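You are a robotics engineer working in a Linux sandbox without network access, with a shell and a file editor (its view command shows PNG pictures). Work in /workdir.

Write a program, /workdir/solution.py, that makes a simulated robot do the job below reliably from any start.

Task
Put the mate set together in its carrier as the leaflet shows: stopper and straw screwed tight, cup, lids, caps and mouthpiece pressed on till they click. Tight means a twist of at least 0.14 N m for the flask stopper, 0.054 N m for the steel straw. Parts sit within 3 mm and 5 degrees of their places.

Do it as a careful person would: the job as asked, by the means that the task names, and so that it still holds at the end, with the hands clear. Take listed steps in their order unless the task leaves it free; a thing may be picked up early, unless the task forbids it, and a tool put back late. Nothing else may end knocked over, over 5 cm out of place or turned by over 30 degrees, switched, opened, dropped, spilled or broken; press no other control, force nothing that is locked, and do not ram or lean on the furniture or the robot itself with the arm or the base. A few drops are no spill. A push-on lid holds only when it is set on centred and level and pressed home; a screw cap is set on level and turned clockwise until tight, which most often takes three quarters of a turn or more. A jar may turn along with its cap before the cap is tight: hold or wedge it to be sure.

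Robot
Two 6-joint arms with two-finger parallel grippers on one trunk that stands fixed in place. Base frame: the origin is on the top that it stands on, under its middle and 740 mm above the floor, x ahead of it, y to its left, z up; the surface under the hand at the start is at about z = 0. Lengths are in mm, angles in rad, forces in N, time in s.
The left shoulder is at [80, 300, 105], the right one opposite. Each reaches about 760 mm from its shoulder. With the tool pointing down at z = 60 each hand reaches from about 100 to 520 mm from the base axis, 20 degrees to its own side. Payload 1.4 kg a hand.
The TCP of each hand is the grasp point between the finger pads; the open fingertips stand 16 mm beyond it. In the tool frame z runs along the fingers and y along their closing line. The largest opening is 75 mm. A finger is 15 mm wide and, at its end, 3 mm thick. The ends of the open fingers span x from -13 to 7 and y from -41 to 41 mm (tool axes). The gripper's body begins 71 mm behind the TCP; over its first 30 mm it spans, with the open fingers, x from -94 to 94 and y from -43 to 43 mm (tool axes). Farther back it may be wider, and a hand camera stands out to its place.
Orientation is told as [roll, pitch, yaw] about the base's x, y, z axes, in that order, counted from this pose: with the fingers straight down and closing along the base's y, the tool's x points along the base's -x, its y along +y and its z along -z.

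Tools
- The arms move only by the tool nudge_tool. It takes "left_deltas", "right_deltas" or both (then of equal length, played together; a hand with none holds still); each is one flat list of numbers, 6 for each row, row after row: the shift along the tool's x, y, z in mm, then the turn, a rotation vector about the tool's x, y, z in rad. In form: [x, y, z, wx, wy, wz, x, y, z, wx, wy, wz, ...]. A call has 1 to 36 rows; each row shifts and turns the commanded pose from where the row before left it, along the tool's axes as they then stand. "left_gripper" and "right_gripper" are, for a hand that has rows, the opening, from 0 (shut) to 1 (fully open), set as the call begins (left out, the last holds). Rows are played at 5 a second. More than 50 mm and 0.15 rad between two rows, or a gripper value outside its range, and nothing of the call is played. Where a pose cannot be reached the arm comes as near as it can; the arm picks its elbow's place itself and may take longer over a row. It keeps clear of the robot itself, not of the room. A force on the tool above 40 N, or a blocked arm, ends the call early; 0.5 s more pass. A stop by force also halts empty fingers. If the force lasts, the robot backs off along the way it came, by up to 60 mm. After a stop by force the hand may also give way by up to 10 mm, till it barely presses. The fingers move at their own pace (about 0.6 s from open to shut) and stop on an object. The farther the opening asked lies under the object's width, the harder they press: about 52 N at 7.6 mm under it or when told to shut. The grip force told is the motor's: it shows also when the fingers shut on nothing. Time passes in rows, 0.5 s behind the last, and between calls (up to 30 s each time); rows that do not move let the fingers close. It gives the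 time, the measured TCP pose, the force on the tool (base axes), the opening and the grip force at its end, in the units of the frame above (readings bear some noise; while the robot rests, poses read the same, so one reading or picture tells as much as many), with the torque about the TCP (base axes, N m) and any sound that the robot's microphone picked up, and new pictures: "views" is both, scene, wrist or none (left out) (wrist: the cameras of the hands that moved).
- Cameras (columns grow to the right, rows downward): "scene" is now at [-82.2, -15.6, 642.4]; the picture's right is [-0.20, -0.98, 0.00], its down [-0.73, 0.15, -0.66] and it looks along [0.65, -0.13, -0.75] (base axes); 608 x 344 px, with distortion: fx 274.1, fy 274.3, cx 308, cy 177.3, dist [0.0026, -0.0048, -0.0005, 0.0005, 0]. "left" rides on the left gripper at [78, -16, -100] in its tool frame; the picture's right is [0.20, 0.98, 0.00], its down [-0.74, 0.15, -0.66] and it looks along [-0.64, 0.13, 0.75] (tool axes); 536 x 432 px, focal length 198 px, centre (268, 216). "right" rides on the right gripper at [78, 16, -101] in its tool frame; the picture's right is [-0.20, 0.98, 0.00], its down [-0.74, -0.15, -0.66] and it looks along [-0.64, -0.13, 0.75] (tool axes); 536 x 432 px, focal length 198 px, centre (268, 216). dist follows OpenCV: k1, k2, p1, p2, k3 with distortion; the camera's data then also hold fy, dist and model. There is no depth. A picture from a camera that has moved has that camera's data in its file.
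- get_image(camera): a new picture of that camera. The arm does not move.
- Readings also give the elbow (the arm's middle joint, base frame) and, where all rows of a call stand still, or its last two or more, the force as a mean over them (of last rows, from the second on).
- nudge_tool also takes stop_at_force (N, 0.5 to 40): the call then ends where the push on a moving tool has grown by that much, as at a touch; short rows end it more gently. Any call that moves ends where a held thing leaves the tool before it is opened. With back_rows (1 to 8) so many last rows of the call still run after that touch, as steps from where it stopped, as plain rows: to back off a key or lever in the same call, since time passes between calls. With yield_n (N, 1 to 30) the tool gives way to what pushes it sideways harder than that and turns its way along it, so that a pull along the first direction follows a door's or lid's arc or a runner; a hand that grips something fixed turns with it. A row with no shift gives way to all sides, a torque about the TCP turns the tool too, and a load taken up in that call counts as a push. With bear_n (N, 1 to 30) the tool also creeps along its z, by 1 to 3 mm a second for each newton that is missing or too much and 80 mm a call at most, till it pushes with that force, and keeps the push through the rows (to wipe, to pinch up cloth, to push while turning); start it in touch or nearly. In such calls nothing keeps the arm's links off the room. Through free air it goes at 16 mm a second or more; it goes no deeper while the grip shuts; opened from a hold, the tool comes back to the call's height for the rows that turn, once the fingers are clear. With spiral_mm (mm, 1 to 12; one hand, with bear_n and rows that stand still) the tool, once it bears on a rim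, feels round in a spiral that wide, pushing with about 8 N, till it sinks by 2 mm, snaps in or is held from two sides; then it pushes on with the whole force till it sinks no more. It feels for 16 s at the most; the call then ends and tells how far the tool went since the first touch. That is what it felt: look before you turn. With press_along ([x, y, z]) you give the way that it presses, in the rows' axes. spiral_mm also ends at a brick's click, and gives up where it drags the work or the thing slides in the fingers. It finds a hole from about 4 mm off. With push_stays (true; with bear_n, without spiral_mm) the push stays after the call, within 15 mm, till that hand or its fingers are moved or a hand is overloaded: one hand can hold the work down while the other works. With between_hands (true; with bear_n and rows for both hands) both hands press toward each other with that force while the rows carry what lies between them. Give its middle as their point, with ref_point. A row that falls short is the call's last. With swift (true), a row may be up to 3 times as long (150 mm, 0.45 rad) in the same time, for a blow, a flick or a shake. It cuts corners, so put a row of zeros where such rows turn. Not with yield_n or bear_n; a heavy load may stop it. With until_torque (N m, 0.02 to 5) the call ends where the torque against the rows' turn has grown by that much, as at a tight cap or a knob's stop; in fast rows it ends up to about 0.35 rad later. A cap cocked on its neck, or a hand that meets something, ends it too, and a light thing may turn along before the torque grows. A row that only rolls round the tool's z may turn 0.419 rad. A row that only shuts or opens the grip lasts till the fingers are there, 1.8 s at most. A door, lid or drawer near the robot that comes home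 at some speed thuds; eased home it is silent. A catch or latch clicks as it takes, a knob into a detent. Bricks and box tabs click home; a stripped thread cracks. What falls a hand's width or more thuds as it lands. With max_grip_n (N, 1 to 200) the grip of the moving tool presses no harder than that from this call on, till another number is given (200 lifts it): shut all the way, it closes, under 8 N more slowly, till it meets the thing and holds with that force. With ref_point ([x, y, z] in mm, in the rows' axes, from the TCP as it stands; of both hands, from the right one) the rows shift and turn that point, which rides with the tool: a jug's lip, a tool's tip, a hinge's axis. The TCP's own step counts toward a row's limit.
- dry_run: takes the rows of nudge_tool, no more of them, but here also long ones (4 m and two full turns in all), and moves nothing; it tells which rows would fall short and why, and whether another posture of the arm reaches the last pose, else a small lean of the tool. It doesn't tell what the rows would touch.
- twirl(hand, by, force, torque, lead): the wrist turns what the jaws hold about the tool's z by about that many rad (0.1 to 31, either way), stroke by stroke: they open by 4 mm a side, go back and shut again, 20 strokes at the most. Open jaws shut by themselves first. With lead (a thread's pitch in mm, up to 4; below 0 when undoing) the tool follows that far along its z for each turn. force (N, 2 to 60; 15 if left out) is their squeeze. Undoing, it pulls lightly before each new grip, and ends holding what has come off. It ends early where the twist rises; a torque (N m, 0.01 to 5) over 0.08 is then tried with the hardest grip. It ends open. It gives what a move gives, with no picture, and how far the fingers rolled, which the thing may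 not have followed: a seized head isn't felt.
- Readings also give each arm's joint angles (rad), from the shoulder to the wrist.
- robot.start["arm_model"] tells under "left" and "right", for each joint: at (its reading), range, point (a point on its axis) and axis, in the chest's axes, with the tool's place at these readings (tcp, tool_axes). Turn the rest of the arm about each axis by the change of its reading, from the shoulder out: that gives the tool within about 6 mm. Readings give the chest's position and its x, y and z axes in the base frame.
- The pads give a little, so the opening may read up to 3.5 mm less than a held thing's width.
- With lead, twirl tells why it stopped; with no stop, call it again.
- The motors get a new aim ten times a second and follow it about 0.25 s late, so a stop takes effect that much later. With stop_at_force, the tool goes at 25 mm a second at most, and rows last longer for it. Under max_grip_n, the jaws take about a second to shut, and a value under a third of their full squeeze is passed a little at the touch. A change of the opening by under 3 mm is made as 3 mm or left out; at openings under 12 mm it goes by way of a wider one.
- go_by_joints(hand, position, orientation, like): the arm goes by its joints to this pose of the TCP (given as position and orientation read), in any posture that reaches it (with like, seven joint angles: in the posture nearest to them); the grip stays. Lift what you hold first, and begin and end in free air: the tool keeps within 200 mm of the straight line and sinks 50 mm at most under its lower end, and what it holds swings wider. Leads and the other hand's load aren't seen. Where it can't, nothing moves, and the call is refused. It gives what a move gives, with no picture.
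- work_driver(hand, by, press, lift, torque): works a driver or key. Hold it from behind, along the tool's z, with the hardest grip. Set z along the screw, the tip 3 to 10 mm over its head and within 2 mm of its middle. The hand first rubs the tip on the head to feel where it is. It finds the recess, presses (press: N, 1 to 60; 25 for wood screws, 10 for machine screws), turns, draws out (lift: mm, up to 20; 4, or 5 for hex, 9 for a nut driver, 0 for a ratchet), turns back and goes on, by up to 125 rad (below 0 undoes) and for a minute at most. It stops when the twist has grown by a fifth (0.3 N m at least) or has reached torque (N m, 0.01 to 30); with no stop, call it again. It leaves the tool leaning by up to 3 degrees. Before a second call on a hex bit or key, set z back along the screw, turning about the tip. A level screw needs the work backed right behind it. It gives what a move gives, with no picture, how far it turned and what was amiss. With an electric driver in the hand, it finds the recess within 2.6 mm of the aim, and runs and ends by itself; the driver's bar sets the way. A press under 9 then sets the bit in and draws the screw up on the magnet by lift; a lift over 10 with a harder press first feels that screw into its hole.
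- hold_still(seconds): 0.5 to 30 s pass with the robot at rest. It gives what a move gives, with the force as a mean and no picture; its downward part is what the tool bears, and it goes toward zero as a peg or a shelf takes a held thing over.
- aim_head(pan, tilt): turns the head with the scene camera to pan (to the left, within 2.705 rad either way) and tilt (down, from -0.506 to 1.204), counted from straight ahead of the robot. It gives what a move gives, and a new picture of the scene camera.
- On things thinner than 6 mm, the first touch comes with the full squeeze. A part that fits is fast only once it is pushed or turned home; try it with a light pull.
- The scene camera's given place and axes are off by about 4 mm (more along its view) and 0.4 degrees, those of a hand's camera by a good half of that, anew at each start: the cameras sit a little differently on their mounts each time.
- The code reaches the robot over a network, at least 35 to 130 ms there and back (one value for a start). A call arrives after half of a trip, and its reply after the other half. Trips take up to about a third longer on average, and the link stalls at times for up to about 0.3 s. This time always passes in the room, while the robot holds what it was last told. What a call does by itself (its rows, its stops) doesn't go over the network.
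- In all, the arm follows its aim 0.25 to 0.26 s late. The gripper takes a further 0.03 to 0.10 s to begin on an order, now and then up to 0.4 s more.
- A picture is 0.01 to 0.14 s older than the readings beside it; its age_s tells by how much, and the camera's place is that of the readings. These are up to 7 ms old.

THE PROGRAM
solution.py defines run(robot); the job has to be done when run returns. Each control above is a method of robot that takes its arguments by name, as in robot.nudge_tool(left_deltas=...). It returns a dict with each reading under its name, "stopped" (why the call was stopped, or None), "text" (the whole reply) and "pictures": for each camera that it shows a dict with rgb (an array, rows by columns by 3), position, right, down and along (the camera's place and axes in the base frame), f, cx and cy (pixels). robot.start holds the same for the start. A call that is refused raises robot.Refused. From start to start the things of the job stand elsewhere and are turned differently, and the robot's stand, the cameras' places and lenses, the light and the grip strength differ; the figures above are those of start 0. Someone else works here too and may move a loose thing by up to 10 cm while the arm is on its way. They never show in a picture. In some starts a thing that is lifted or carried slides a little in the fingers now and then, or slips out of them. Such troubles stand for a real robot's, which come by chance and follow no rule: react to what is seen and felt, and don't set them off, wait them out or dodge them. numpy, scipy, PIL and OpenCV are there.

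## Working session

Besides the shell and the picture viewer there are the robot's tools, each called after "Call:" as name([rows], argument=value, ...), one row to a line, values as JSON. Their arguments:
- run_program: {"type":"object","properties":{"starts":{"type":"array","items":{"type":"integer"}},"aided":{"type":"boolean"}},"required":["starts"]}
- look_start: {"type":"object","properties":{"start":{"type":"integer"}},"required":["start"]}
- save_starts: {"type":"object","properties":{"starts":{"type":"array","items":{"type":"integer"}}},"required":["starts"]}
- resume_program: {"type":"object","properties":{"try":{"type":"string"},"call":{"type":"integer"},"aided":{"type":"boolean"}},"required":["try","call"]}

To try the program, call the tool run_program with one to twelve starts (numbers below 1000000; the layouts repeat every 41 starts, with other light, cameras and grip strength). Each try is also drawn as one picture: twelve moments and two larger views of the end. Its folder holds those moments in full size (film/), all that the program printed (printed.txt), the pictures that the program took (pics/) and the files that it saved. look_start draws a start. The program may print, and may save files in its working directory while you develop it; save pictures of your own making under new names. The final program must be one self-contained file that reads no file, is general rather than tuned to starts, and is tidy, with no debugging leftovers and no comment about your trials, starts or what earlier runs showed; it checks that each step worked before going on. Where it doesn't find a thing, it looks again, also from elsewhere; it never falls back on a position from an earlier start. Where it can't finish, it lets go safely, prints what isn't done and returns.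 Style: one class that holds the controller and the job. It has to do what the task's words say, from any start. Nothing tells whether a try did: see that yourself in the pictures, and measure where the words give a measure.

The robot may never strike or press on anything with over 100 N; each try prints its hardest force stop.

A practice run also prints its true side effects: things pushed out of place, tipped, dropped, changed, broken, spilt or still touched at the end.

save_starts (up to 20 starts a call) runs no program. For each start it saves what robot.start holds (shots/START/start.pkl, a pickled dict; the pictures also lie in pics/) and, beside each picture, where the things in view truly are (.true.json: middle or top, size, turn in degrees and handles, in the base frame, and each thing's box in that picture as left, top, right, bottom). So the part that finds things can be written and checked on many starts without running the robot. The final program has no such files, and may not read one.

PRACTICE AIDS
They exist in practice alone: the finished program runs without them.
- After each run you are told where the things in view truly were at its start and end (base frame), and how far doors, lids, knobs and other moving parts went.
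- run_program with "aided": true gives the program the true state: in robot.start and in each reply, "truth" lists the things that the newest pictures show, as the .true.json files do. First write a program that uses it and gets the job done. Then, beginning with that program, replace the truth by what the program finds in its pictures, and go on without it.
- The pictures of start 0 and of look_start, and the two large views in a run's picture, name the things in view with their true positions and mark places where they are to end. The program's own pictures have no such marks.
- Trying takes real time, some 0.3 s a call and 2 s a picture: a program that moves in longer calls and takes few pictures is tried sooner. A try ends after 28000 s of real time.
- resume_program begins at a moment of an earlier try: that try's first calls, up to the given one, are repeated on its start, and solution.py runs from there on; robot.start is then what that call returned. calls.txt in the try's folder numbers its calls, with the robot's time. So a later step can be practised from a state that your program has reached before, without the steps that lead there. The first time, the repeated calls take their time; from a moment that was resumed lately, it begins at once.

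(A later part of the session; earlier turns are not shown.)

```bash
cd /workdir; cat src/40_motion.py src/55_plans.py
```

```text
    # -------------------------------------------------------------------------------------------------------- moving

    def play(self, hand, rows, opening=None, **options):
        """Plays rows in as many calls as they need."""
        if opening is not None:
            options[hand + "_gripper"] = float(np.clip(opening / WIDEST, 0, 1))
        for first in range(0, len(rows), 36):
            options[hand + "_deltas"] = [float(v) for v in np.ravel(rows[first:first + 36])]
            reply = self.take_reading(self.robot.nudge_tool(**options))
            if reply["stopped"]:
                self.aim[hand] = self.read_frame(hand)
                return False
        return True

    def command(self, hand, aims, stride=35.0, rest=1, **options):
        """Shifts the commanded frame through the aims; tells whether it got to the last one unstopped."""
        rows = []
        for aim in aims:
            step = np.linalg.inv(self.aim[hand]) @ aim
            turn = rotation_vector(step[:3, :3])
            count = int(max(np.linalg.norm(step[:3, 3]) / stride, np.linalg.norm(turn) / 0.14)) + 1
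            rows += [np.r_[Rotation.from_rotvec(-turn * k / count).apply(step[:3, 3]), turn] / count for k in range(count)]
            self.aim[hand] = aim
        return self.play(hand, rows + [np.zeros(6)] * rest, **options)

    def move(self, hand, t, push=0.0, **options):
        """Moves the tool straight to a true frame, where it is to push down so hard."""
        return self.command(hand, [self.command_for(hand, t, push)], **options)

    def settle(self, hand, t, point=(0, 0, 0), within=0.6, tries=4):
        """Comes down to a true frame, each time from the same side, till the joints' lag is known at a point of the tool."""
        goal = self.read_joints(hand, t)
        back = self.read_joints(hand, frame(11 * UP) @ t) - goal
        back = np.copysign(np.maximum(np.abs(back), BACKLASH), back + 1e-4)
        for attempt in range(tries):
            self.command(hand, link_frames(hand, goal + self.lag[hand] + np.outer([1, 0.8, 0.45, 0.2, 0.06, 0], back))[3], rest=2)
            miss = (to_world(self.where(hand), point) - to_world(t, point)) * [1, 1, 0.5]
            if np.linalg.norm(miss) < within or attempt == tries - 1:
                return np.linalg.norm(miss)
            self.lag[hand] += np.clip(goal - self.joints[hand], -0.03, 0.03) * (0.7 if attempt else 1)

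    def set_fingers(self, hand, opening, **options):
        self.play(hand, np.zeros((2, 6)), opening=opening, **options)

    # ------------------------------------------------------------------------------------------------------ planning

    def balls(self, hand, q, opening, load=None):
        """Centres, radii and girths of the balls that cover an arm at the true joint angles q, its load last."""
        tool = hand_balls(hand, opening)
        girth = np.zeros(0)
        if load is not None:
            tool, girth = np.r_[tool, np.c_[load[:, :3], np.full(len(load), 4.0)]], load[:, 3]
        groups = ARM_BALLS + (tool,)
        centres = np.concatenate([group[:, :3] @ np.swapaxes(t[..., :3, :3], -1, -2) + t[..., None, :3, 3]
                                  for group, t in zip(groups, link_frames(hand, q))], -2)
        radii = np.concatenate([group[:, 3] for group in groups])
        return centres + self.unknowns((hand, "base")), radii, np.pad(girth, (len(radii) - len(girth), 0))

    def load_of(self, name, grip):
        """Level discs (x, y, z, radius), in the tool frame, that cover a thing at the frame grip in that frame."""
        shape = SHAPES[name]
        heights = np.linspace(3, shape.height - 3, int(shape.height / 12) + 2)
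        return np.c_[to_world(grip, heights[:, None] * UP), np.full(len(heights), shape.radius - 3)]

    def present_load(self, hand):
        name = self.held(hand)
        return name and self.load_of(name, np.linalg.inv(self.where(hand)) @ self.where(name))

    def arm_prisms(self, hand, t=None, opening=None, margin=8.0):
        """An arm as obstacles, where it is or with its tool at the frame t."""
        q = self.true_joints(hand, self.where(hand) if t is None else t)
        centres, radii, girths = self.balls(hand, q, self.opening[hand] if opening is None else opening, self.present_load(hand))
        return [prism(x, y, z + 0.85 * r, 0.9 * r + g, foot=z - 0.85 * r) for (x, y, z), r, g in zip(centres, radii + margin, girths)]

    def thing_prisms(self, name, t=None):
        t = self.where(name) if t is None else t
        prisms = []
        for x, y, _, _, length, width, radius, _, top in SHAPES[name].prisms:
            x, y, top = to_world(t, [x, y, top])
            prisms.append(prism(x, y, top, radius, length, width, heading(t)))
        return prisms

    def obstacles(self, hand=None, without=()):
        """The things that no hand holds and, for a given hand, the other arm."""
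        prisms = [p for name, thing in self.things.items() if name not in without and thing.parent not in HANDS
                  for p in self.thing_prisms(name)]
        return prisms + (self.arm_prisms(OTHER[hand]) if hand else [])

    def room(self, hand, t, opening, prisms, load=None, enough=40.0, push=0.0):
        """The least gap between an arm with its tool at the frames t and all else; negative where out of reach.

        The gaps of fingers and load count in full, the others 6 mm less; a joint near its end counts like a gap.
        """
        q = self.true_joints(hand, t.reshape(-1, 4, 4))
        read = q - self.joint_errors(hand, q)
        angles = np.array([q, read, read + push * deflections(hand, read) if push else read])
        slack = np.minimum(angles - JOINT_LOW, JOINT_HIGH - angles).min((0, 2))
        room = np.minimum((slack - 0.02) * 250, enough)
        alive = np.flatnonzero(room > 0)
        if len(alive):
            centres, radii, girths = self.balls(hand, q[alive], opening, load)
            first = sum(map(len, ARM_BALLS))
            bulky = girths == 0
            bulky[first:first + 2 * len(FINGER_BALLS)] = False
            radii = radii + 6 * bulky
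            gaps = np.where(bulky, centres[..., 2] - radii, enough)
            gaps = np.minimum(gaps, prism_gaps(centres, radii, girths, prisms, enough))
            upper = len(ARM_BALLS[0])
            gaps[:, upper:] = np.minimum(gaps[:, upper:], prism_gaps(
                centres[:, upper:], radii[upper:], girths[upper:], FIXTURES, enough))
            own = np.linalg.norm(centres[:, first::2, None] - centres[:, None, :upper], axis=-1)
            own = (own - (radii + girths)[first::2, None] - radii[:upper]).min((1, 2))
            room[alive] = np.minimum.reduce([room[alive], gaps.min(1), own + 6])
        return room.reshape(t.shape[:-2])

    def route(self, hand, start, goal, opening, prisms, load, patience=900):
        """Corner poses of a way that keeps clear of everything, or None; a load keeps its tilt and stays low."""
        start, goal = np.array(start, float), np.array(goal, float)
        for pose in (start, goal):
            outward = np.arctan2(pose[1] - arm_base(hand)[1], pose[0] - 60)
            pose[3] = outward + wrapped(pose[3] - outward)
        scale = np.array([1, 1, 1, 130, 150])
        ends = self.room(hand, tool_frame([start, goal]), opening, prisms, load)
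        if ends[1] < -2:
            return None

        def merit(way, pitch):
            marks = np.r_[0, np.cumsum(np.linalg.norm(np.diff(way, axis=0) * scale, axis=1) + 1e-6)]
            along = np.union1d(np.arange(0, marks[-1], pitch), marks)
            poses = np.stack([np.interp(along, marks, column) for column in way.T], -1)
            wanted = np.minimum(np.minimum(ends[0] - 2 + 0.15 * along, ends[1] - 2 + 0.15 * (marks[-1] - along)), 30)
            short = (wanted - self.room(hand, tool_frame(poses), opening, prisms, load))
            if np.any(short > np.maximum(0.7 * wanted, 1)):
                return -1000 - short.max()
            return -max(short.max(), 0) - 0.02 * marks[-1] - (0 if load is None else 0.05 * poses[:, 2].max())

        def lifted(pose, height, tilt):
            return np.r_[pose[:2], max(pose[2], height), pose[3], pose[4] if load is not None else max(pose[4], tilt)]

        ways = [np.array([start, lifted(start, height, tilt), lifted(goal, height, tilt), goal])
                for height, tilt in ((0, 0), (90, 0), (130, 0.1), (170, 0.3), (210, 0.45), (250, 0.6), (290, 0.75))]
        ways.append(np.linspace(start, goal, 4))
        ranked = sorted(((merit(way, 25), k) for k, way in enumerate(ways)), reverse=True)
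        for trial in range(patience):
            if trial % 30 == 0 and ranked[0][0] > -1000 and (trial >= 60 or ranked[0][0] > -30):
                score, k = ranked.pop(0)
                if merit(ways[k], 7) > score - 6:
                    return ways[k]
            way = ways[ranked[min(int(self.rng.exponential(2 + trial / 60)), len(ranked) - 1)][1]].copy()
            if len(way) == 4:
                way = np.insert(way, 2, way[1:3].mean(0), axis=0)
            sway = np.array([70, 70, 45, 0.4, 0.2 * (load is None)]) * self.rng.choice([0.3, 1, 1.6])
            way[1:4] += self.rng.normal(size=(3, 5)) * sway * (self.rng.random((3, 1)) < 0.6)
            way[1:4, 2] = np.maximum(way[1:4, 2], min(start[2], goal[2]))
            ways.append(way)
            ranked = sorted(ranked + [(merit(way, 25), len(ways) - 1)], reverse=True)
        return None

    def passes(self, hand, goal):
        """Whether an empty hand readily finds a way to a pose."""
        return self.route(hand, pose_of(self.where(hand)), goal, WIDEST, self.obstacles(hand), None, 60) is not None

    def travel(self, hand, goal, opening=None):
        """Takes a hand to a pose by a clear way, and sets the fingers as it starts."""
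        width = self.opening[hand] if opening is None else opening
        way = self.route(hand, pose_of(self.where(hand)), goal, width, self.obstacles(hand), self.present_load(hand))
        if way is None:
            raise Setback(f"no clear way for the {hand} hand")
        stride = 22 if self.held(hand) else 36
        poses = []
        for a, b in zip(way[:-1], way[1:]):
            length = np.linalg.norm((b - a) * [1, 1, 1, 260, 260])
            if length > 1:
                share = np.linspace(0, 1, int(length / stride) + 3)[1:, None]
                poses += list(a + (b - a) * (0.5 * share + 0.5 * share ** 2 * (3 - 2 * share)))
        self.lag[hand] = np.zeros(6)
        aims = self.command_for(hand, tool_frame(poses or way[-1:]))
        if not self.command(hand, aims, stride=48, opening=opening):
            raise Setback(f"the {hand} hand was stopped on its way")
        if np.abs(self.joints[hand] - joint_angles(hand, aims[-1])).max() > 0.07:
            self.aim[hand] = self.read_frame(hand)
            self.command(hand, aims[-1:])

    def raised(self, hand, pose, by):
        """A pose that is higher by so much, and tilted no more than the wrist needs there."""
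        options = pose + np.array([[0, 0, by, 0, tilt] for tilt in np.arange(30) * 0.03])
        return options[np.argmax(self.room(hand, tool_frame(options), WIDEST, []) > 3)]

    def rise(self, hand, by):
        """Lifts an empty hand straight up."""
        pose = pose_of(self.where(hand))
        poses = [self.raised(hand, pose, z) for z in np.linspace(0, by, int(by / 13) + 2)[1:]]
        self.command(hand, self.command_for(hand, tool_frame(poses)))

    def park(self, hand):
        """Takes a hand to its own side, where it hides little and is out of the other's way."""
        pose = np.array([130, 540 * HANDS[hand], 290, 1.25 * HANDS[hand], 0.7])
        if np.linalg.norm(self.where(hand)[:3, 3] - pose[:3]) > 50:
            self.travel(hand, pose)

    def viewpoints(self, hand, target, prisms, near=140.0, far=260.0, low=0.15, high=1.0):
        """Poses from which a hand's camera sees the target clear of its own fingers, with its places there."""
        count = 6000
        bearing, dip = self.rng.uniform(-np.pi, np.pi, count), self.rng.uniform(low, high, count)
        sight = np.c_[np.cos(dip) * np.cos(bearing), np.cos(dip) * np.sin(bearing), -np.sin(dip)]
        lens = target - sight * self.rng.uniform(near, far, (count, 1))
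        poses = np.c_[np.zeros((count, 3)), bearing + self.rng.uniform(-0.7, 0.7, count), self.rng.uniform(0, 1.4, count)]
        camera = tool_frame(poses) @ MOUNTS[hand]
        poses[:, :3] = lens - camera[:, :3, 3]
        seen = np.einsum("nij,ni->nj", camera[:, :3, :3], sight)
        column, row = seen[:, 0] / seen[:, 2], seen[:, 1] / seen[:, 2]
        good = (seen[:, 2] > 0) & (np.abs(column) < 0.7) & (row > -0.7) & (row < -0.4) & (poses[:, 2] > 50)
        poses, lens = poses[good], lens[good]
        good = self.room(hand, tool_frame(poses), WIDEST, prisms, enough=20) >= 15
        return poses[good], lens[good]


    # --------------------------------------------------------------------------------------------- choosing the grips

    def grasp_poses(self, hand, name, t):
        """Poses, by tilt and by yaw, that grip a part at the frame t."""
        return pinching(name, t, bearing_of(t[:3, 3] - arm_base(hand)) + SWINGS, TILTS[:, None])

    def spread_for(self, name):
        """The opening with which the fingers come to a part and leave it."""
        return min(PARTS[name].grip[1] + 16, WIDEST)

    def lift_of(self, name):
        """How far a part is lifted when it is picked: out of its holder, and till the open fingers clear its top."""
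        return max(SHAPES[name].height - PARTS[name].grip[0] + 21, 35)

    def entry_of(self, name, goal):
        """The height over its goal at which a part is clear of all that stands on the goal's base."""
        return goal.depth + 14 + 16 * (name == "steel cup" and goal.depth > 0)

    def grasp_merits(self, hand, name, t, seated=False):
        """Grasp poses and their merits: the room that they leave, there and lifted, and the ease of the wrist."""
        poses, part = self.grasp_poses(hand, name, t), PARTS[name]
        prisms = np.array(self.obstacles(without=[name, part.base if seated else name]))
        prisms[prisms[:, 8] < t[2, 3] + 2, 8] -= 7
        lift, push = max(self.lift_of(name), seated * (self.entry_of(name, part) + 11)), FIRMEST * (seated and part.fit == "push")
        room = np.minimum(self.room(hand, tool_frame(poses), self.spread_for(name), prisms, enough=14, push=push),
                          self.room(hand, tool_frame(poses + [0, 0, lift, 0, 0]), self.spread_for(name), prisms, enough=14))
        ease = -4 * np.abs(poses[..., 4] - part.tilt) - 1.2 * np.abs(SWINGS - 0.7 * (seated and part.fit == "screw"))
        return poses, np.where(room > 3, room + ease, -99)

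    def legs(self, hand, name, start, spot=None):
        """The ways in which a hand can take a part from the frame start to its seat or to a spot, the best first."""
        part, seated = PARTS[name], spot is None
        picks, first = self.grasp_merits(hand, name, start)
        if first.max() < -50:
            return []
        end = self.where(part.base) @ part.seat if seated else spot
        places, second = self.grasp_merits(hand, name, end, seated)
        merits = first[:, :, None] + second[:, None, :] + 2 * np.minimum(first[:, :, None], second[:, None, :])
        if name == "filter" and seated:
            turn = places[:, None, :, 3] - picks[:, :, None, 3] - heading(end) + heading(start)
            merits[np.abs(wrapped(turn, np.pi)) > 0.11] = -999
        legs = []
        for tilt, table in enumerate(merits):
            a, b = np.unravel_index(np.argmax(table), table.shape)
            if table[a, b] > -50:
                goal = part if seated else SimpleNamespace(base=None, seat=spot, depth=0.0, rest=0.0)
                legs.append(SimpleNamespace(merit=table[a, b] / 4, hand=hand, pick=picks[tilt, a], place=places[tilt, b], goal=goal))
        return sorted(legs, key=lambda leg: -leg.merit)

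    def passable(self, name, leg):
        """Whether there is a clear way for a leg's load."""
        load = self.load_of(name, np.linalg.inv(tool_frame(leg.pick)) @ self.where(name))
        start, goal = leg.pick + [0, 0, self.lift_of(name), 0, 0], leg.place + [0, 0, self.entry_of(name, leg.goal), 0, 0]
        return self.route(leg.hand, start, goal, PARTS[name].grip[1], self.obstacles(without=[name]), load, 200) is not None

    def free_spots(self, name):
        """Frames of some roomy places on the table for a part, apart from each other."""
        spots = np.array([[x, y, 5] for x in range(140, 520, 30) for y in range(-360, 361, 30)], float)
        gaps = prism_gaps(spots, SHAPES[name].radius, 0, self.obstacles(without=[name]) + FIXTURES, 70)
        order = np.argsort(0.1 * np.linalg.norm(spots - [300, 0, 0], axis=1) - gaps)
        chosen = []
        for spot in spots[order][gaps[order] > 20]:
            if len(chosen) < 12 and all(np.linalg.norm(spot - other) > 55 for other in chosen):
                chosen.append(spot)
        return [standing(*spot[:2], yaw) for spot in chosen for yaw in np.arange(0, np.pi, 0.8 if name == "filter" else 4)]

    def plan(self, name):
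        """The next leg of a part's way to its seat: straight there, or to a free spot from which it gets there."""
        start = self.where(name)
        direct = sorted((leg for hand in HANDS for leg in self.legs(hand, name, start)), key=lambda leg: -leg.merit)
        direct = next((leg for leg in direct[:6] if self.passable(name, leg)), None)
        if direct and (direct.merit > 5 or name in STORED):
            return direct
        relays = []
        for spot in self.free_spots(name) if name != "straw" else []:
            onward = max((leg.merit for hand in HANDS for leg in self.legs(hand, name, spot)), default=-99)
            relays += [(min(leg.merit, onward) + 0.1 * (leg.merit + onward), leg) for hand in HANDS if onward > -50
                       for leg in self.legs(hand, name, start, spot)[:2]]
        for merit, leg in sorted(relays, key=lambda pair: -pair[0])[:12]:
            if (not direct or merit > direct.merit + 5) and self.passable(name, leg):
                return leg
        if not direct:
            raise Setback(f"no way to bring the {name} to its place")
        return direct

    def sweep(self, hand, name, prisms):
        """The best stroke by which a hand can turn a part on its seat; its turn is zero if there is none."""
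        poses = self.grasp_poses(hand, name, self.where(name))
        room = np.minimum(*(self.room(hand, tool_frame(poses + [0, 0, z, 0, 0]), PARTS[name].grip[1] + 12, prisms, enough=10, push=push)
                            for z, push in ((-PARTS[name].rest, 10), (20, 0))))
        best = SimpleNamespace(merit=-99, hand=hand, start=None, turn=0, hold=None)
        for row, flags in zip(poses, room > 3):
            run = 0
            for pose, flag, swing in zip(row, flags, SWINGS):
                run = (run + 1) * flag
                turn = (min(run, 11) - 1) * 0.2
                merit = min(turn, 1.6) + 0.2 * turn - 1.5 * abs(pose[4] - PARTS[name].tilt) - 0.1 * abs(swing - turn / 2)
                if run > 2 and merit > best.merit:
                    best.merit, best.start, best.turn = merit, pose, turn
        return best

    def held_sweeps(self, hand, name):
        """Strokes by which a hand can turn a part while the other one holds the part's base from the side."""
        base, holder = PARTS[name].base, OTHER[hand]
        t, prisms = self.where(base), self.obstacles(without=self.family(base))
        outward = bearing_of(t[:3, 3] - arm_base(holder))
        poses = np.array([[*to_world(t, [0, 0, height]), outward + yaw, tilt]
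                          for height in (95, 115, 135) for tilt in np.arange(0.9, 1.75, 0.15) for yaw in SWINGS])
        room = np.min([self.room(holder, tool_frame(poses) @ frame(-back * UP), WIDEST, prisms, enough=12) for back in (0, 25, 55)], 0)
        sweeps = []
        for k in self.rng.permutation(np.flatnonzero(room > 4))[:50]:
            sweep = self.sweep(hand, name, prisms + self.arm_prisms(holder, tool_frame(poses[k]), WIDEST))
            sweep.hold, sweep.merit = poses[k], sweep.merit + 3 + room[k] / 20
            sweeps.append(sweep)
        return sweeps
```

```bash
cd /workdir; cat src/50_seeing.py
```

```text
    # -------------------------------------------------------------------------------------------------------- seeing

    def view_from(self, camera, picture):
        """A view, with the robot's parts as they stand in its way."""
        view = new_view(camera, picture)
        if camera in HANDS:
            view.mount = self.mounts.setdefault(camera, np.linalg.inv(self.read_frame(camera)) @ view.mount)
        self.pin(view)
        return view

    def pin(self, view):
        """Notes in a view where its camera and the robot's parts are now thought to be."""
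        view.lens = self.lens(view)
        view.robot = self.robot_solids(view.camera)

    def lens(self, view, state=None):
        """The true frame of the camera that took a view."""
        carrier = self.where(view.camera if view.camera in HANDS else None, state)
        return carrier @ view.mount @ displaced(self.unknowns((view.camera, "camera"), state))

    def robot_solids(self, camera):
        """The grippers' blocks and the balls of the robot's other parts that may hide things from a camera."""
        blocks, balls = [], [BODY_BALLS]
        for hand in HANDS:
            t = self.where(hand)
            blocks += [to_world(t, block) for block in hand_blocks(hand, self.opening[hand])]
            centres, radii, _ = self.balls(hand, self.true_joints(hand, t), self.opening[hand])
            count = len(hand_balls(hand, 0)) + sum(map(len, ARM_BALLS))
            balls.append(np.c_[centres, radii][np.r_[:sum(map(len, ARM_BALLS)), count - (hand != camera):count]])
        return SimpleNamespace(blocks=blocks, planes=[planes_of(block) - [0, 0, 0, 1.2] for block in blocks], balls=np.concatenate(balls))

    def hidden(self, solids, eye, points, without=()):
        """Whether the robot's solids or the things hide these points from the place eye."""
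        hidden = np.zeros(len(points), bool)
        if solids:
            hidden = behind_balls(solids.balls[:, :3], solids.balls[:, 3], eye, points)
            for planes in solids.planes:
                hidden |= behind_planes(planes, eye, points)
        for name in self.things:
            form, t = SHAPES[name], self.where(name)
            bound = to_world(t, [[0, 0, form.height / 2]]), np.hypot(form.radius, form.height / 2)
            near = np.flatnonzero(behind_balls(*bound, eye, points) & ~hidden)
            if name not in without and len(near):
                hidden[near] = behind_shape(form, to_local(t, eye), to_local(t, points[near]))
        return hidden

    def visible_samples(self, view, name, seen_at, t, without=None):
        """The edge samples that show of a thing at the frame t, which is seen_at in the camera's frame."""
        form, eye = SHAPES[name], np.linalg.inv(seen_at)[:3, 3]
        samples = contours(form, eye)
        points = samples[:, :3] + 0.3 * unit(samples[:, 6:9] + samples[:, 12:15])
        shown = in_picture(view, to_world(seen_at, points)) & ~behind_shape(form, eye, points)
        if name not in HANDS:
            shown[shown] = ~self.hidden(view.robot, to_world(t, eye), to_world(t, points[shown]), without or [name])
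        return samples[shown]

    def visible_trace(self, view, name, seen_at):
        samples = self.visible_samples(view, name, seen_at, self.where(name))
        return traced(view, samples, seen_at) if len(samples) >= 8 else None

    def misfit(self, view, name, seen_at, state):
        """The shift and turn from seen_at to where the state puts a thing in the camera's frame, and its derivative."""
        states = state + np.r_[np.zeros((1, len(state))), 1e-5 * np.eye(len(state))]
        t = np.linalg.inv(self.lens(view, states) @ seen_at) @ self.where(name, states)
        steps = np.c_[t[:, :3, 3], rotation_vector(t[:, :3, :3])]
        return steps[0], (steps[1:] - steps[0]).T / 1e-5

    def fit(self, view, name, slack=0.0):
        """Fits a thing's edges in a view; slack is a shift that it may have made unknown to the filter."""
        seen_at = np.linalg.inv(self.lens(view)) @ self.where(name)
        trace = self.visible_trace(view, name, seen_at)
        if trace is None:
            return None
        _, rates = self.misfit(view, name, seen_at, self.mean)
        spread = rates @ self.cov @ rates.T + np.diag(np.square([0.3 + slack] * 3 + [0.002 + slack / 100] * 3))
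        start, step = seen_at, rough_step(view, trace, spread, self.rng)
        for reach in (3, 2, 2):
            seen_at = start @ displaced(step)
            trace = self.visible_trace(view, name, seen_at)
            if trace is None:
                return None
            offsets, trust = nearest_edges(view, trace, reach)
            outward = (trace.stuffs[:, 0] == 0) * 1.0 - (trace.stuffs[:, 1] == 0)
            rates = np.c_[np.einsum("ni,nij->nj", trace.normal, trace.rates), outward]
            change, prior = np.zeros(7), np.pad(np.linalg.inv(spread), (0, 1)) + np.diag([0] * 6 + [1 / 0.25 ** 2])
            for width in (1.5, 1.0, 0.7, 0.6):
                weights = trust / (1 + ((offsets - rates @ change) / width) ** 2) ** 2 / 0.4 ** 2 / np.sqrt(1 + len(trust) / 15)
                information, pull = rates.T * weights @ rates, rates.T * weights @ offsets
                change = np.linalg.solve(information + prior, pull - prior @ np.r_[step, 0])
            step = step + change[:6]
        shared = information[:6, 6] / (information[6, 6] + prior[6, 6])
        agreeing = np.minimum(trust * 2, 1) * ramp(np.abs(offsets - rates @ change), 1.2, 0.6)
        surprise = np.sqrt(step @ prior[:6, :6] @ step)
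        return SimpleNamespace(seen_at=seen_at, information=information[:6, :6] - np.outer(shared, information[6, :6]),
                               pull=pull[:6] - shared * pull[6], support=agreeing.mean(), count=len(trust),
                               good=agreeing.mean() > 0.5 + 2 / len(trust) and surprise < 5,
                               surprise=surprise, trace=trace, agreeing=agreeing)

    def absorb(self, view, name, fit):
        """Updates the filter with a fit."""
        floor = np.diag(np.square([0.08 + 0.0006 * np.linalg.norm(fit.seen_at[:3, 3])] * 3 + [0.1 * DEG] * 3))
        soften = np.linalg.inv(np.eye(6) + fit.information @ floor)
        information, pull, state = soften @ fit.information, soften @ fit.pull, self.mean
        for _ in range(2):
            step, rates = self.misfit(view, name, fit.seen_at, state)
            gain = self.cov @ rates.T @ np.linalg.inv(np.eye(6) + information @ rates @ self.cov @ rates.T)
            state = self.mean + gain @ (pull - information @ (step + rates @ (self.mean - state)))
        cov = self.cov - gain @ information @ rates @ self.cov
        self.mean, self.cov = state, (cov + cov.T) / 2

    def observe(self, view, names=None):
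        """Fits the things in a view, the plainest first, and takes in the fits that are borne out."""
        def plainness(name):
            return SHAPES[name].radius * SHAPES[name].height / np.sum((self.where(name) - view.lens)[:3, 3] ** 2)

        fits = {}
        for name in names or sorted(self.things, key=plainness, reverse=True):
            fit = fits[name] = self.fit(view, name)
            if fit and fit.good:
                self.absorb(view, name, fit)
                self.pin(view)
                self.missed.discard(name)
            elif fit and fit.count >= 25 and fit.support < GONE and (view.camera in HANDS or name in LANDMARKS):
                self.missed.add(name)
        return {name: fit for name, fit in fits.items() if fit}

    def likely_places(self, name, views, around, count):
        """Scores and frames of places where the views show a thing's colour in its form and at its height."""
        form, pitch = SHAPES[name], 4.0
        stuff, (x, y, height), sides, out = form.probe
        length, width = max(sides), min(sides)
        low, high = np.array([[0, -800], [780, 800]])
        if around is not None:
            low, high = np.clip(around[:2] + np.array([[-1], [1]]) * (around[2] + 1.5 * form.radius + 20), low, high)
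        grid = np.stack(np.meshgrid(*(np.arange(a, b + 1, pitch) for a, b in zip(low, high))), -1)
        votes, voters = np.zeros((2,) + grid.shape[:2], np.float32)
        for view in views:
            eye = view.lens[:3, 3]
            points = np.dstack([grid + out * unit(eye[:2] - grid), np.full(votes.shape, height)])
            ahead = to_local(view.lens, points)
            at = pixels(view, ahead)
            shown = view.weight * in_picture(view, ahead) * sampled(view.free, at)
            votes += shown * sampled(view.odds[STUFFS.index(stuff)], at)
            voters += shown
        votes /= voters + 0.3
        gaps = prism_gaps(np.dstack([grid, np.full(votes.shape, 5)]), 0, 0, self.obstacles(without=self.family(name)) + FIXTURES, 50)
        allowed = gaps > 0.8 * min(form.radius, 25)
        if around is not None:
            allowed &= np.linalg.norm(grid - around[:2], axis=-1) < around[2] + np.hypot(x, y)
        rim, yaws = min(width, 25) + 6, np.arange(*YAWS[name], 12 / length) if length > width else np.zeros(1)
        reach = int((length + rim) / pitch) + 2
        cells, scores = np.mgrid[-reach:reach + 1, -reach:reach + 1].T * pitch, []
        for yaw in yaws:
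            outside = np.linalg.norm(np.maximum(np.abs(cells @ spin(2, yaw)[:2, :2]) - sides + width, 0), axis=-1) - width
            inner, outer = ramp(outside, 2, -2), ramp(outside, 0, 4) * ramp(outside, rim + 4, rim)
            if stuff == "edge":
                inner, outer = ramp(np.abs(outside), 5, 1), ramp(outside, -5, -9) * 1.0
            scores.append(cv2.filter2D(votes, -1, inner / inner.sum() - (0.7 if stuff != "edge" else 1.2) * outer / outer.sum()) * allowed)
        score, yaws = np.max(scores, 0), yaws[np.argmax(scores, 0)]
        peaks = np.argwhere((score >= cv2.dilate(score, np.ones((2 * int(width / pitch) + 3,) * 2))) & (score > 0.02))
        return [(score[row, column], standing(*grid[row, column], yaws[row, column]) @ frame([-x, -y, 0]))
                for row, column in peaks[np.argsort(-score[tuple(peaks.T)])[:count]]]

    def unexplained(self, view, name):
        """A mask of a view that is dim where the robot or a known thing outside the named one's family shows."""
        mask = np.ones(view.image.shape[:2], np.float32)
        hulls = [(to_world(self.where(other), SHAPES[other].edges[:, :3]), 0.05) for other in set(self.things) - set(self.family(name))]
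        balls = view.robot.balls[:, None]
        hulls += [(points, 0.0) for points in view.robot.blocks + list(balls[..., :3] + balls[..., 3:] * CIRCLE @ view.lens[:3, :3].T)]
        for points, value in hulls:
            ahead = to_local(view.lens, points)
            ahead = ahead[ahead[:, 2] > 10]
            if len(ahead) > 2:
                cv2.fillConvexPoly(mask, cv2.convexHull(pixels(view, ahead).clip(-9999, 9999).round().astype(np.int32)), value)
        return cv2.erode(mask, np.ones((3, 3)))

    def best_shift(self, name, views, t, pitch, blur):
        """The score and the frame of the best level shift of a thing from the frame t, judged in all views."""
        shifts = np.c_[np.mgrid[-4:5, -4:5].reshape(2, -1).T * pitch, np.zeros(81)]
        total, weight = np.zeros(81), 0.5
        for view in views:
            seen_at = np.linalg.inv(view.lens) @ t
            samples = self.visible_samples(view, name, seen_at, t, self.family(name))
            if len(samples) >= 8:
                share = view.weight * min(len(samples) / (0.4 * len(SHAPES[name].edges)), 1)
                samples = samples[::len(samples) // 70 + 1]
                trace = traced(view, samples, seen_at)
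                places = pixels(view, to_local(view.lens, to_world(t, samples[:, :3]) + shifts[:, None]))
                free = 0.2 + 0.8 * sampled(view.free, places)
                total += share * (free * edge_scores(*blurred(view, trace, blur), trace, places, 0.5 + blur)).mean(1)
                weight += share * free.mean()
        return total.max() / weight, frame(shifts[np.argmax(total)]) @ t

    def candidates(self, name, views, around=None):
        """Scores and frames of the places where the views may show a thing standing on the table, the best first."""
        form, found = SHAPES[name], []
        pitch, turn = np.clip(form.radius / 6, 2.0, 7), min(10 / form.radius, 0.4)
        for view in views:
            view.free = self.unexplained(view, name)
        yaws = {"carrier": (0, np.pi), "filter": (0, 1.05, 2.1)}.get(name, [0])
        rough = [(vote, *self.best_shift(name, views, t @ standing(0, 0, yaw), pitch, 1.5))
                 for vote, t in self.likely_places(name, views, around, 3 if name == "carrier" else 7) for yaw in yaws]
        for vote, _, t in sorted(rough, key=lambda row: -row[0] - row[1])[:3]:
            score, t = max((self.best_shift(name, views, t @ standing(0, 0, turn * part), pitch / 3, 0.9)
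                            for part in ((-1, -0.5, 0, 0.5, 1) if form.radius > 50 else (0,))), key=lambda pair: pair[0])
            found.append((score + vote, t))
        return sorted(found, key=lambda pair: -pair[0])

    # ------------------------------------------------------------------------------------------------------- finding

    def stand(self, name, t):
        """Records that a thing stands on the table at about the frame t."""
        self.put(name, t, [8, 8, 0.05, 0, 0, 6 / SHAPES[name].radius * bool(SHAPES[name].blocks)])
        for part, place in STORED.items():
            if name == "holder" and part not in self.things:
                self.put(part, t @ place, [0.5, 0.5, 0.5, 0.04, 0.04, 0], name)

    def locate(self, names, views, around=None):
        """Searches the views for things, of those that are alike the plainest first; gives those that it newly placed."""
        placed = []
        for group in ALIKE:
            group = [name for name in group if name in names]
            while group:
                offers = [(score, name, t) for name in group for score, t in self.candidates(name, views, around)[:1]]
                score, name, t = max(offers, key=lambda offer: offer[0], default=(0, None, None))
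                if score < FOUND:
                    break
                group.remove(name)
                if name == "holder":
                    t = max((t, t @ standing(0, 0, np.pi)),
                            key=lambda t: self.best_shift("mouthpiece", views, t @ STORED["mouthpiece"], 2, 1.5)[0])
                marks = np.c_[[0, 60 * (SHAPES[name].radius > 50)], np.zeros((2, 2))]
                if name not in self.things or np.abs(to_world(t, marks) - to_world(self.where(name), marks)).max() > 10:
                    self.stand(name, t)
                    placed.append(name)
                self.missed.discard(name)
        return placed

    def recheck(self, views):
        """Searches for the loose things that were missed, near where they stood; tells whether one was moved."""
        moved = []
        for name in sorted(name for name in self.missed if self.things[name].parent is None):
            spot = self.where(name)[:2, 3]
            found = self.locate([name], views + [self.overview(bearing_of(spot))], np.r_[spot, 130])
            for view in views * len(found):
                self.observe(view, found)
            moved += found
        return bool(moved)

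    def find(self, name):
        """Checks from the head that things stand as they did; a part that does not is looked for till it is found."""
        loose = "holder" if name in STORED and name in self.things and self.things[name].parent == "holder" else name
        if loose in self.things:
            self.observe(self.overview(0.6 * bearing_of(self.where(loose)[:2, 3])))
            if name in self.missed:
                self.missed.add(loose)
            self.recheck([])
            if loose not in self.missed:
                return
        for hand in HANDS:
            self.park(hand)
        views = [self.overview(pan) for pan in (0.45, -0.45)]
        if loose in self.things:
            spot = self.where(loose)[:3, 3] * [1, 1, 0]
            views += self.look_around(spot, 200, 220, 380, 0.6, 1.2)
            self.locate([loose], views, np.r_[spot[:2], 160])
            if loose not in self.missed:
                return
        for tour in TOURS:
            views += self.tour(tour)
            self.locate([loose], views)
            if loose in self.things and loose not in self.missed:
                return
        raise Setback(f"the {loose} is not to be found")

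    def look_around(self, target, lowest, *limits):
        """Views of a target from up to four sides, taken by hands that stay above the lowest height."""
        views, sides = [], []
        for hand in sorted(HANDS, key=lambda hand: -HANDS[hand] * target[1]):
            self.park(OTHER[hand])
            poses, lenses = self.viewpoints(hand, target, self.obstacles(hand), *limits)
            most = len(views) + 3
            for pose, lens in zip(poses, lenses):
                side = bearing_of(lens - target)
                if (len(views) < min(most, 4) and pose[2] > lowest and all(abs(wrapped(side - other)) > 0.5 for other in sides)
                        and not self.hidden(None, lens, target[None], self.missed | {"filter"})[0]
                        and self.passes(hand, pose)):
                    self.travel(hand, pose, WIDEST)
                    views += self.snap(hand)
                    self.observe(views[-1])
                    sides.append(side)
        return views

    def orient(self, name, views):
        """Turns the estimate of a flat thing, which looks alike from many sides, to the yaw that suits the views best."""
        t, parent = self.where(name), self.things[name].parent
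        for view in views:
            view.free = np.ones(view.image.shape[:2], np.float32)
        yaws = wrapped(np.arange(20) * np.pi / 20, np.pi)
        scores = [sum(self.best_shift(name, [view], t @ standing(0, 0, yaw), 0.4, 0.8)[0] for view in views) for yaw in yaws]
        if abs(yaws[np.argmax(scores)]) > 0.2:
            self.put(name, t @ standing(0, 0, yaws[np.argmax(scores)]), [1, 1, 0.5, 0.01, 0.01, 0.1], parent)
        return scores

    def snap(self, *hands):
        """Views from the cameras of these hands."""
        reply = self.take_reading(self.robot.nudge_tool(views="wrist", **{hand + "_deltas": [0.0] * 6 for hand in hands}))
        return [self.view_from(hand, reply["pictures"][hand]) for hand in hands]

    def overview(self, pan, tilt=0.9):
        return self.view_from("scene", self.take_reading(self.robot.aim_head(pan=pan, tilt=tilt))["pictures"]["scene"])

    def survey(self):
        """Finds all things and, with them as landmarks, the errors of the arms."""
        pictures = self.robot.start["pictures"]
        for hand in HANDS:
            self.observe(self.view_from(hand, pictures[hand]), [hand])
        views = [self.view_from("scene", pictures["scene"])]
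        for hand in HANDS:
            self.rise(hand, max(240 - self.where(hand)[2, 3], 10))
        for hand in HANDS:
            self.park(hand)
        views += [self.overview(pan) for pan in (0.45, -0.45, 0.0)]
        self.locate(LANDMARKS, views)
        for view in views[1:]:
            self.observe(view)
        for view in views:
            view.lens = self.lens(view)
        views += self.tour(TOURS[0])
        self.locate(SHAPES, views)
        for tour in TOURS[1:]:
            missing = [name for group in ALIKE for name in group if name not in self.things]
            if missing:
                views += self.tour(tour)
                self.locate(missing, views)

    def tour(self, poses):
        """Looks over the table with each hand from these poses, given for the left one."""
        views = []
        for hand, side in HANDS.items():
            for pose in np.multiply(poses, [1, side, 1, side, 1]):
                if self.room(hand, tool_frame([pose]), WIDEST, self.obstacles(hand))[0] > 15:
                    self.travel(hand, pose, WIDEST)
                    views += self.snap(hand)
                    self.observe(views[-1])
            self.park(hand)
        return views
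```

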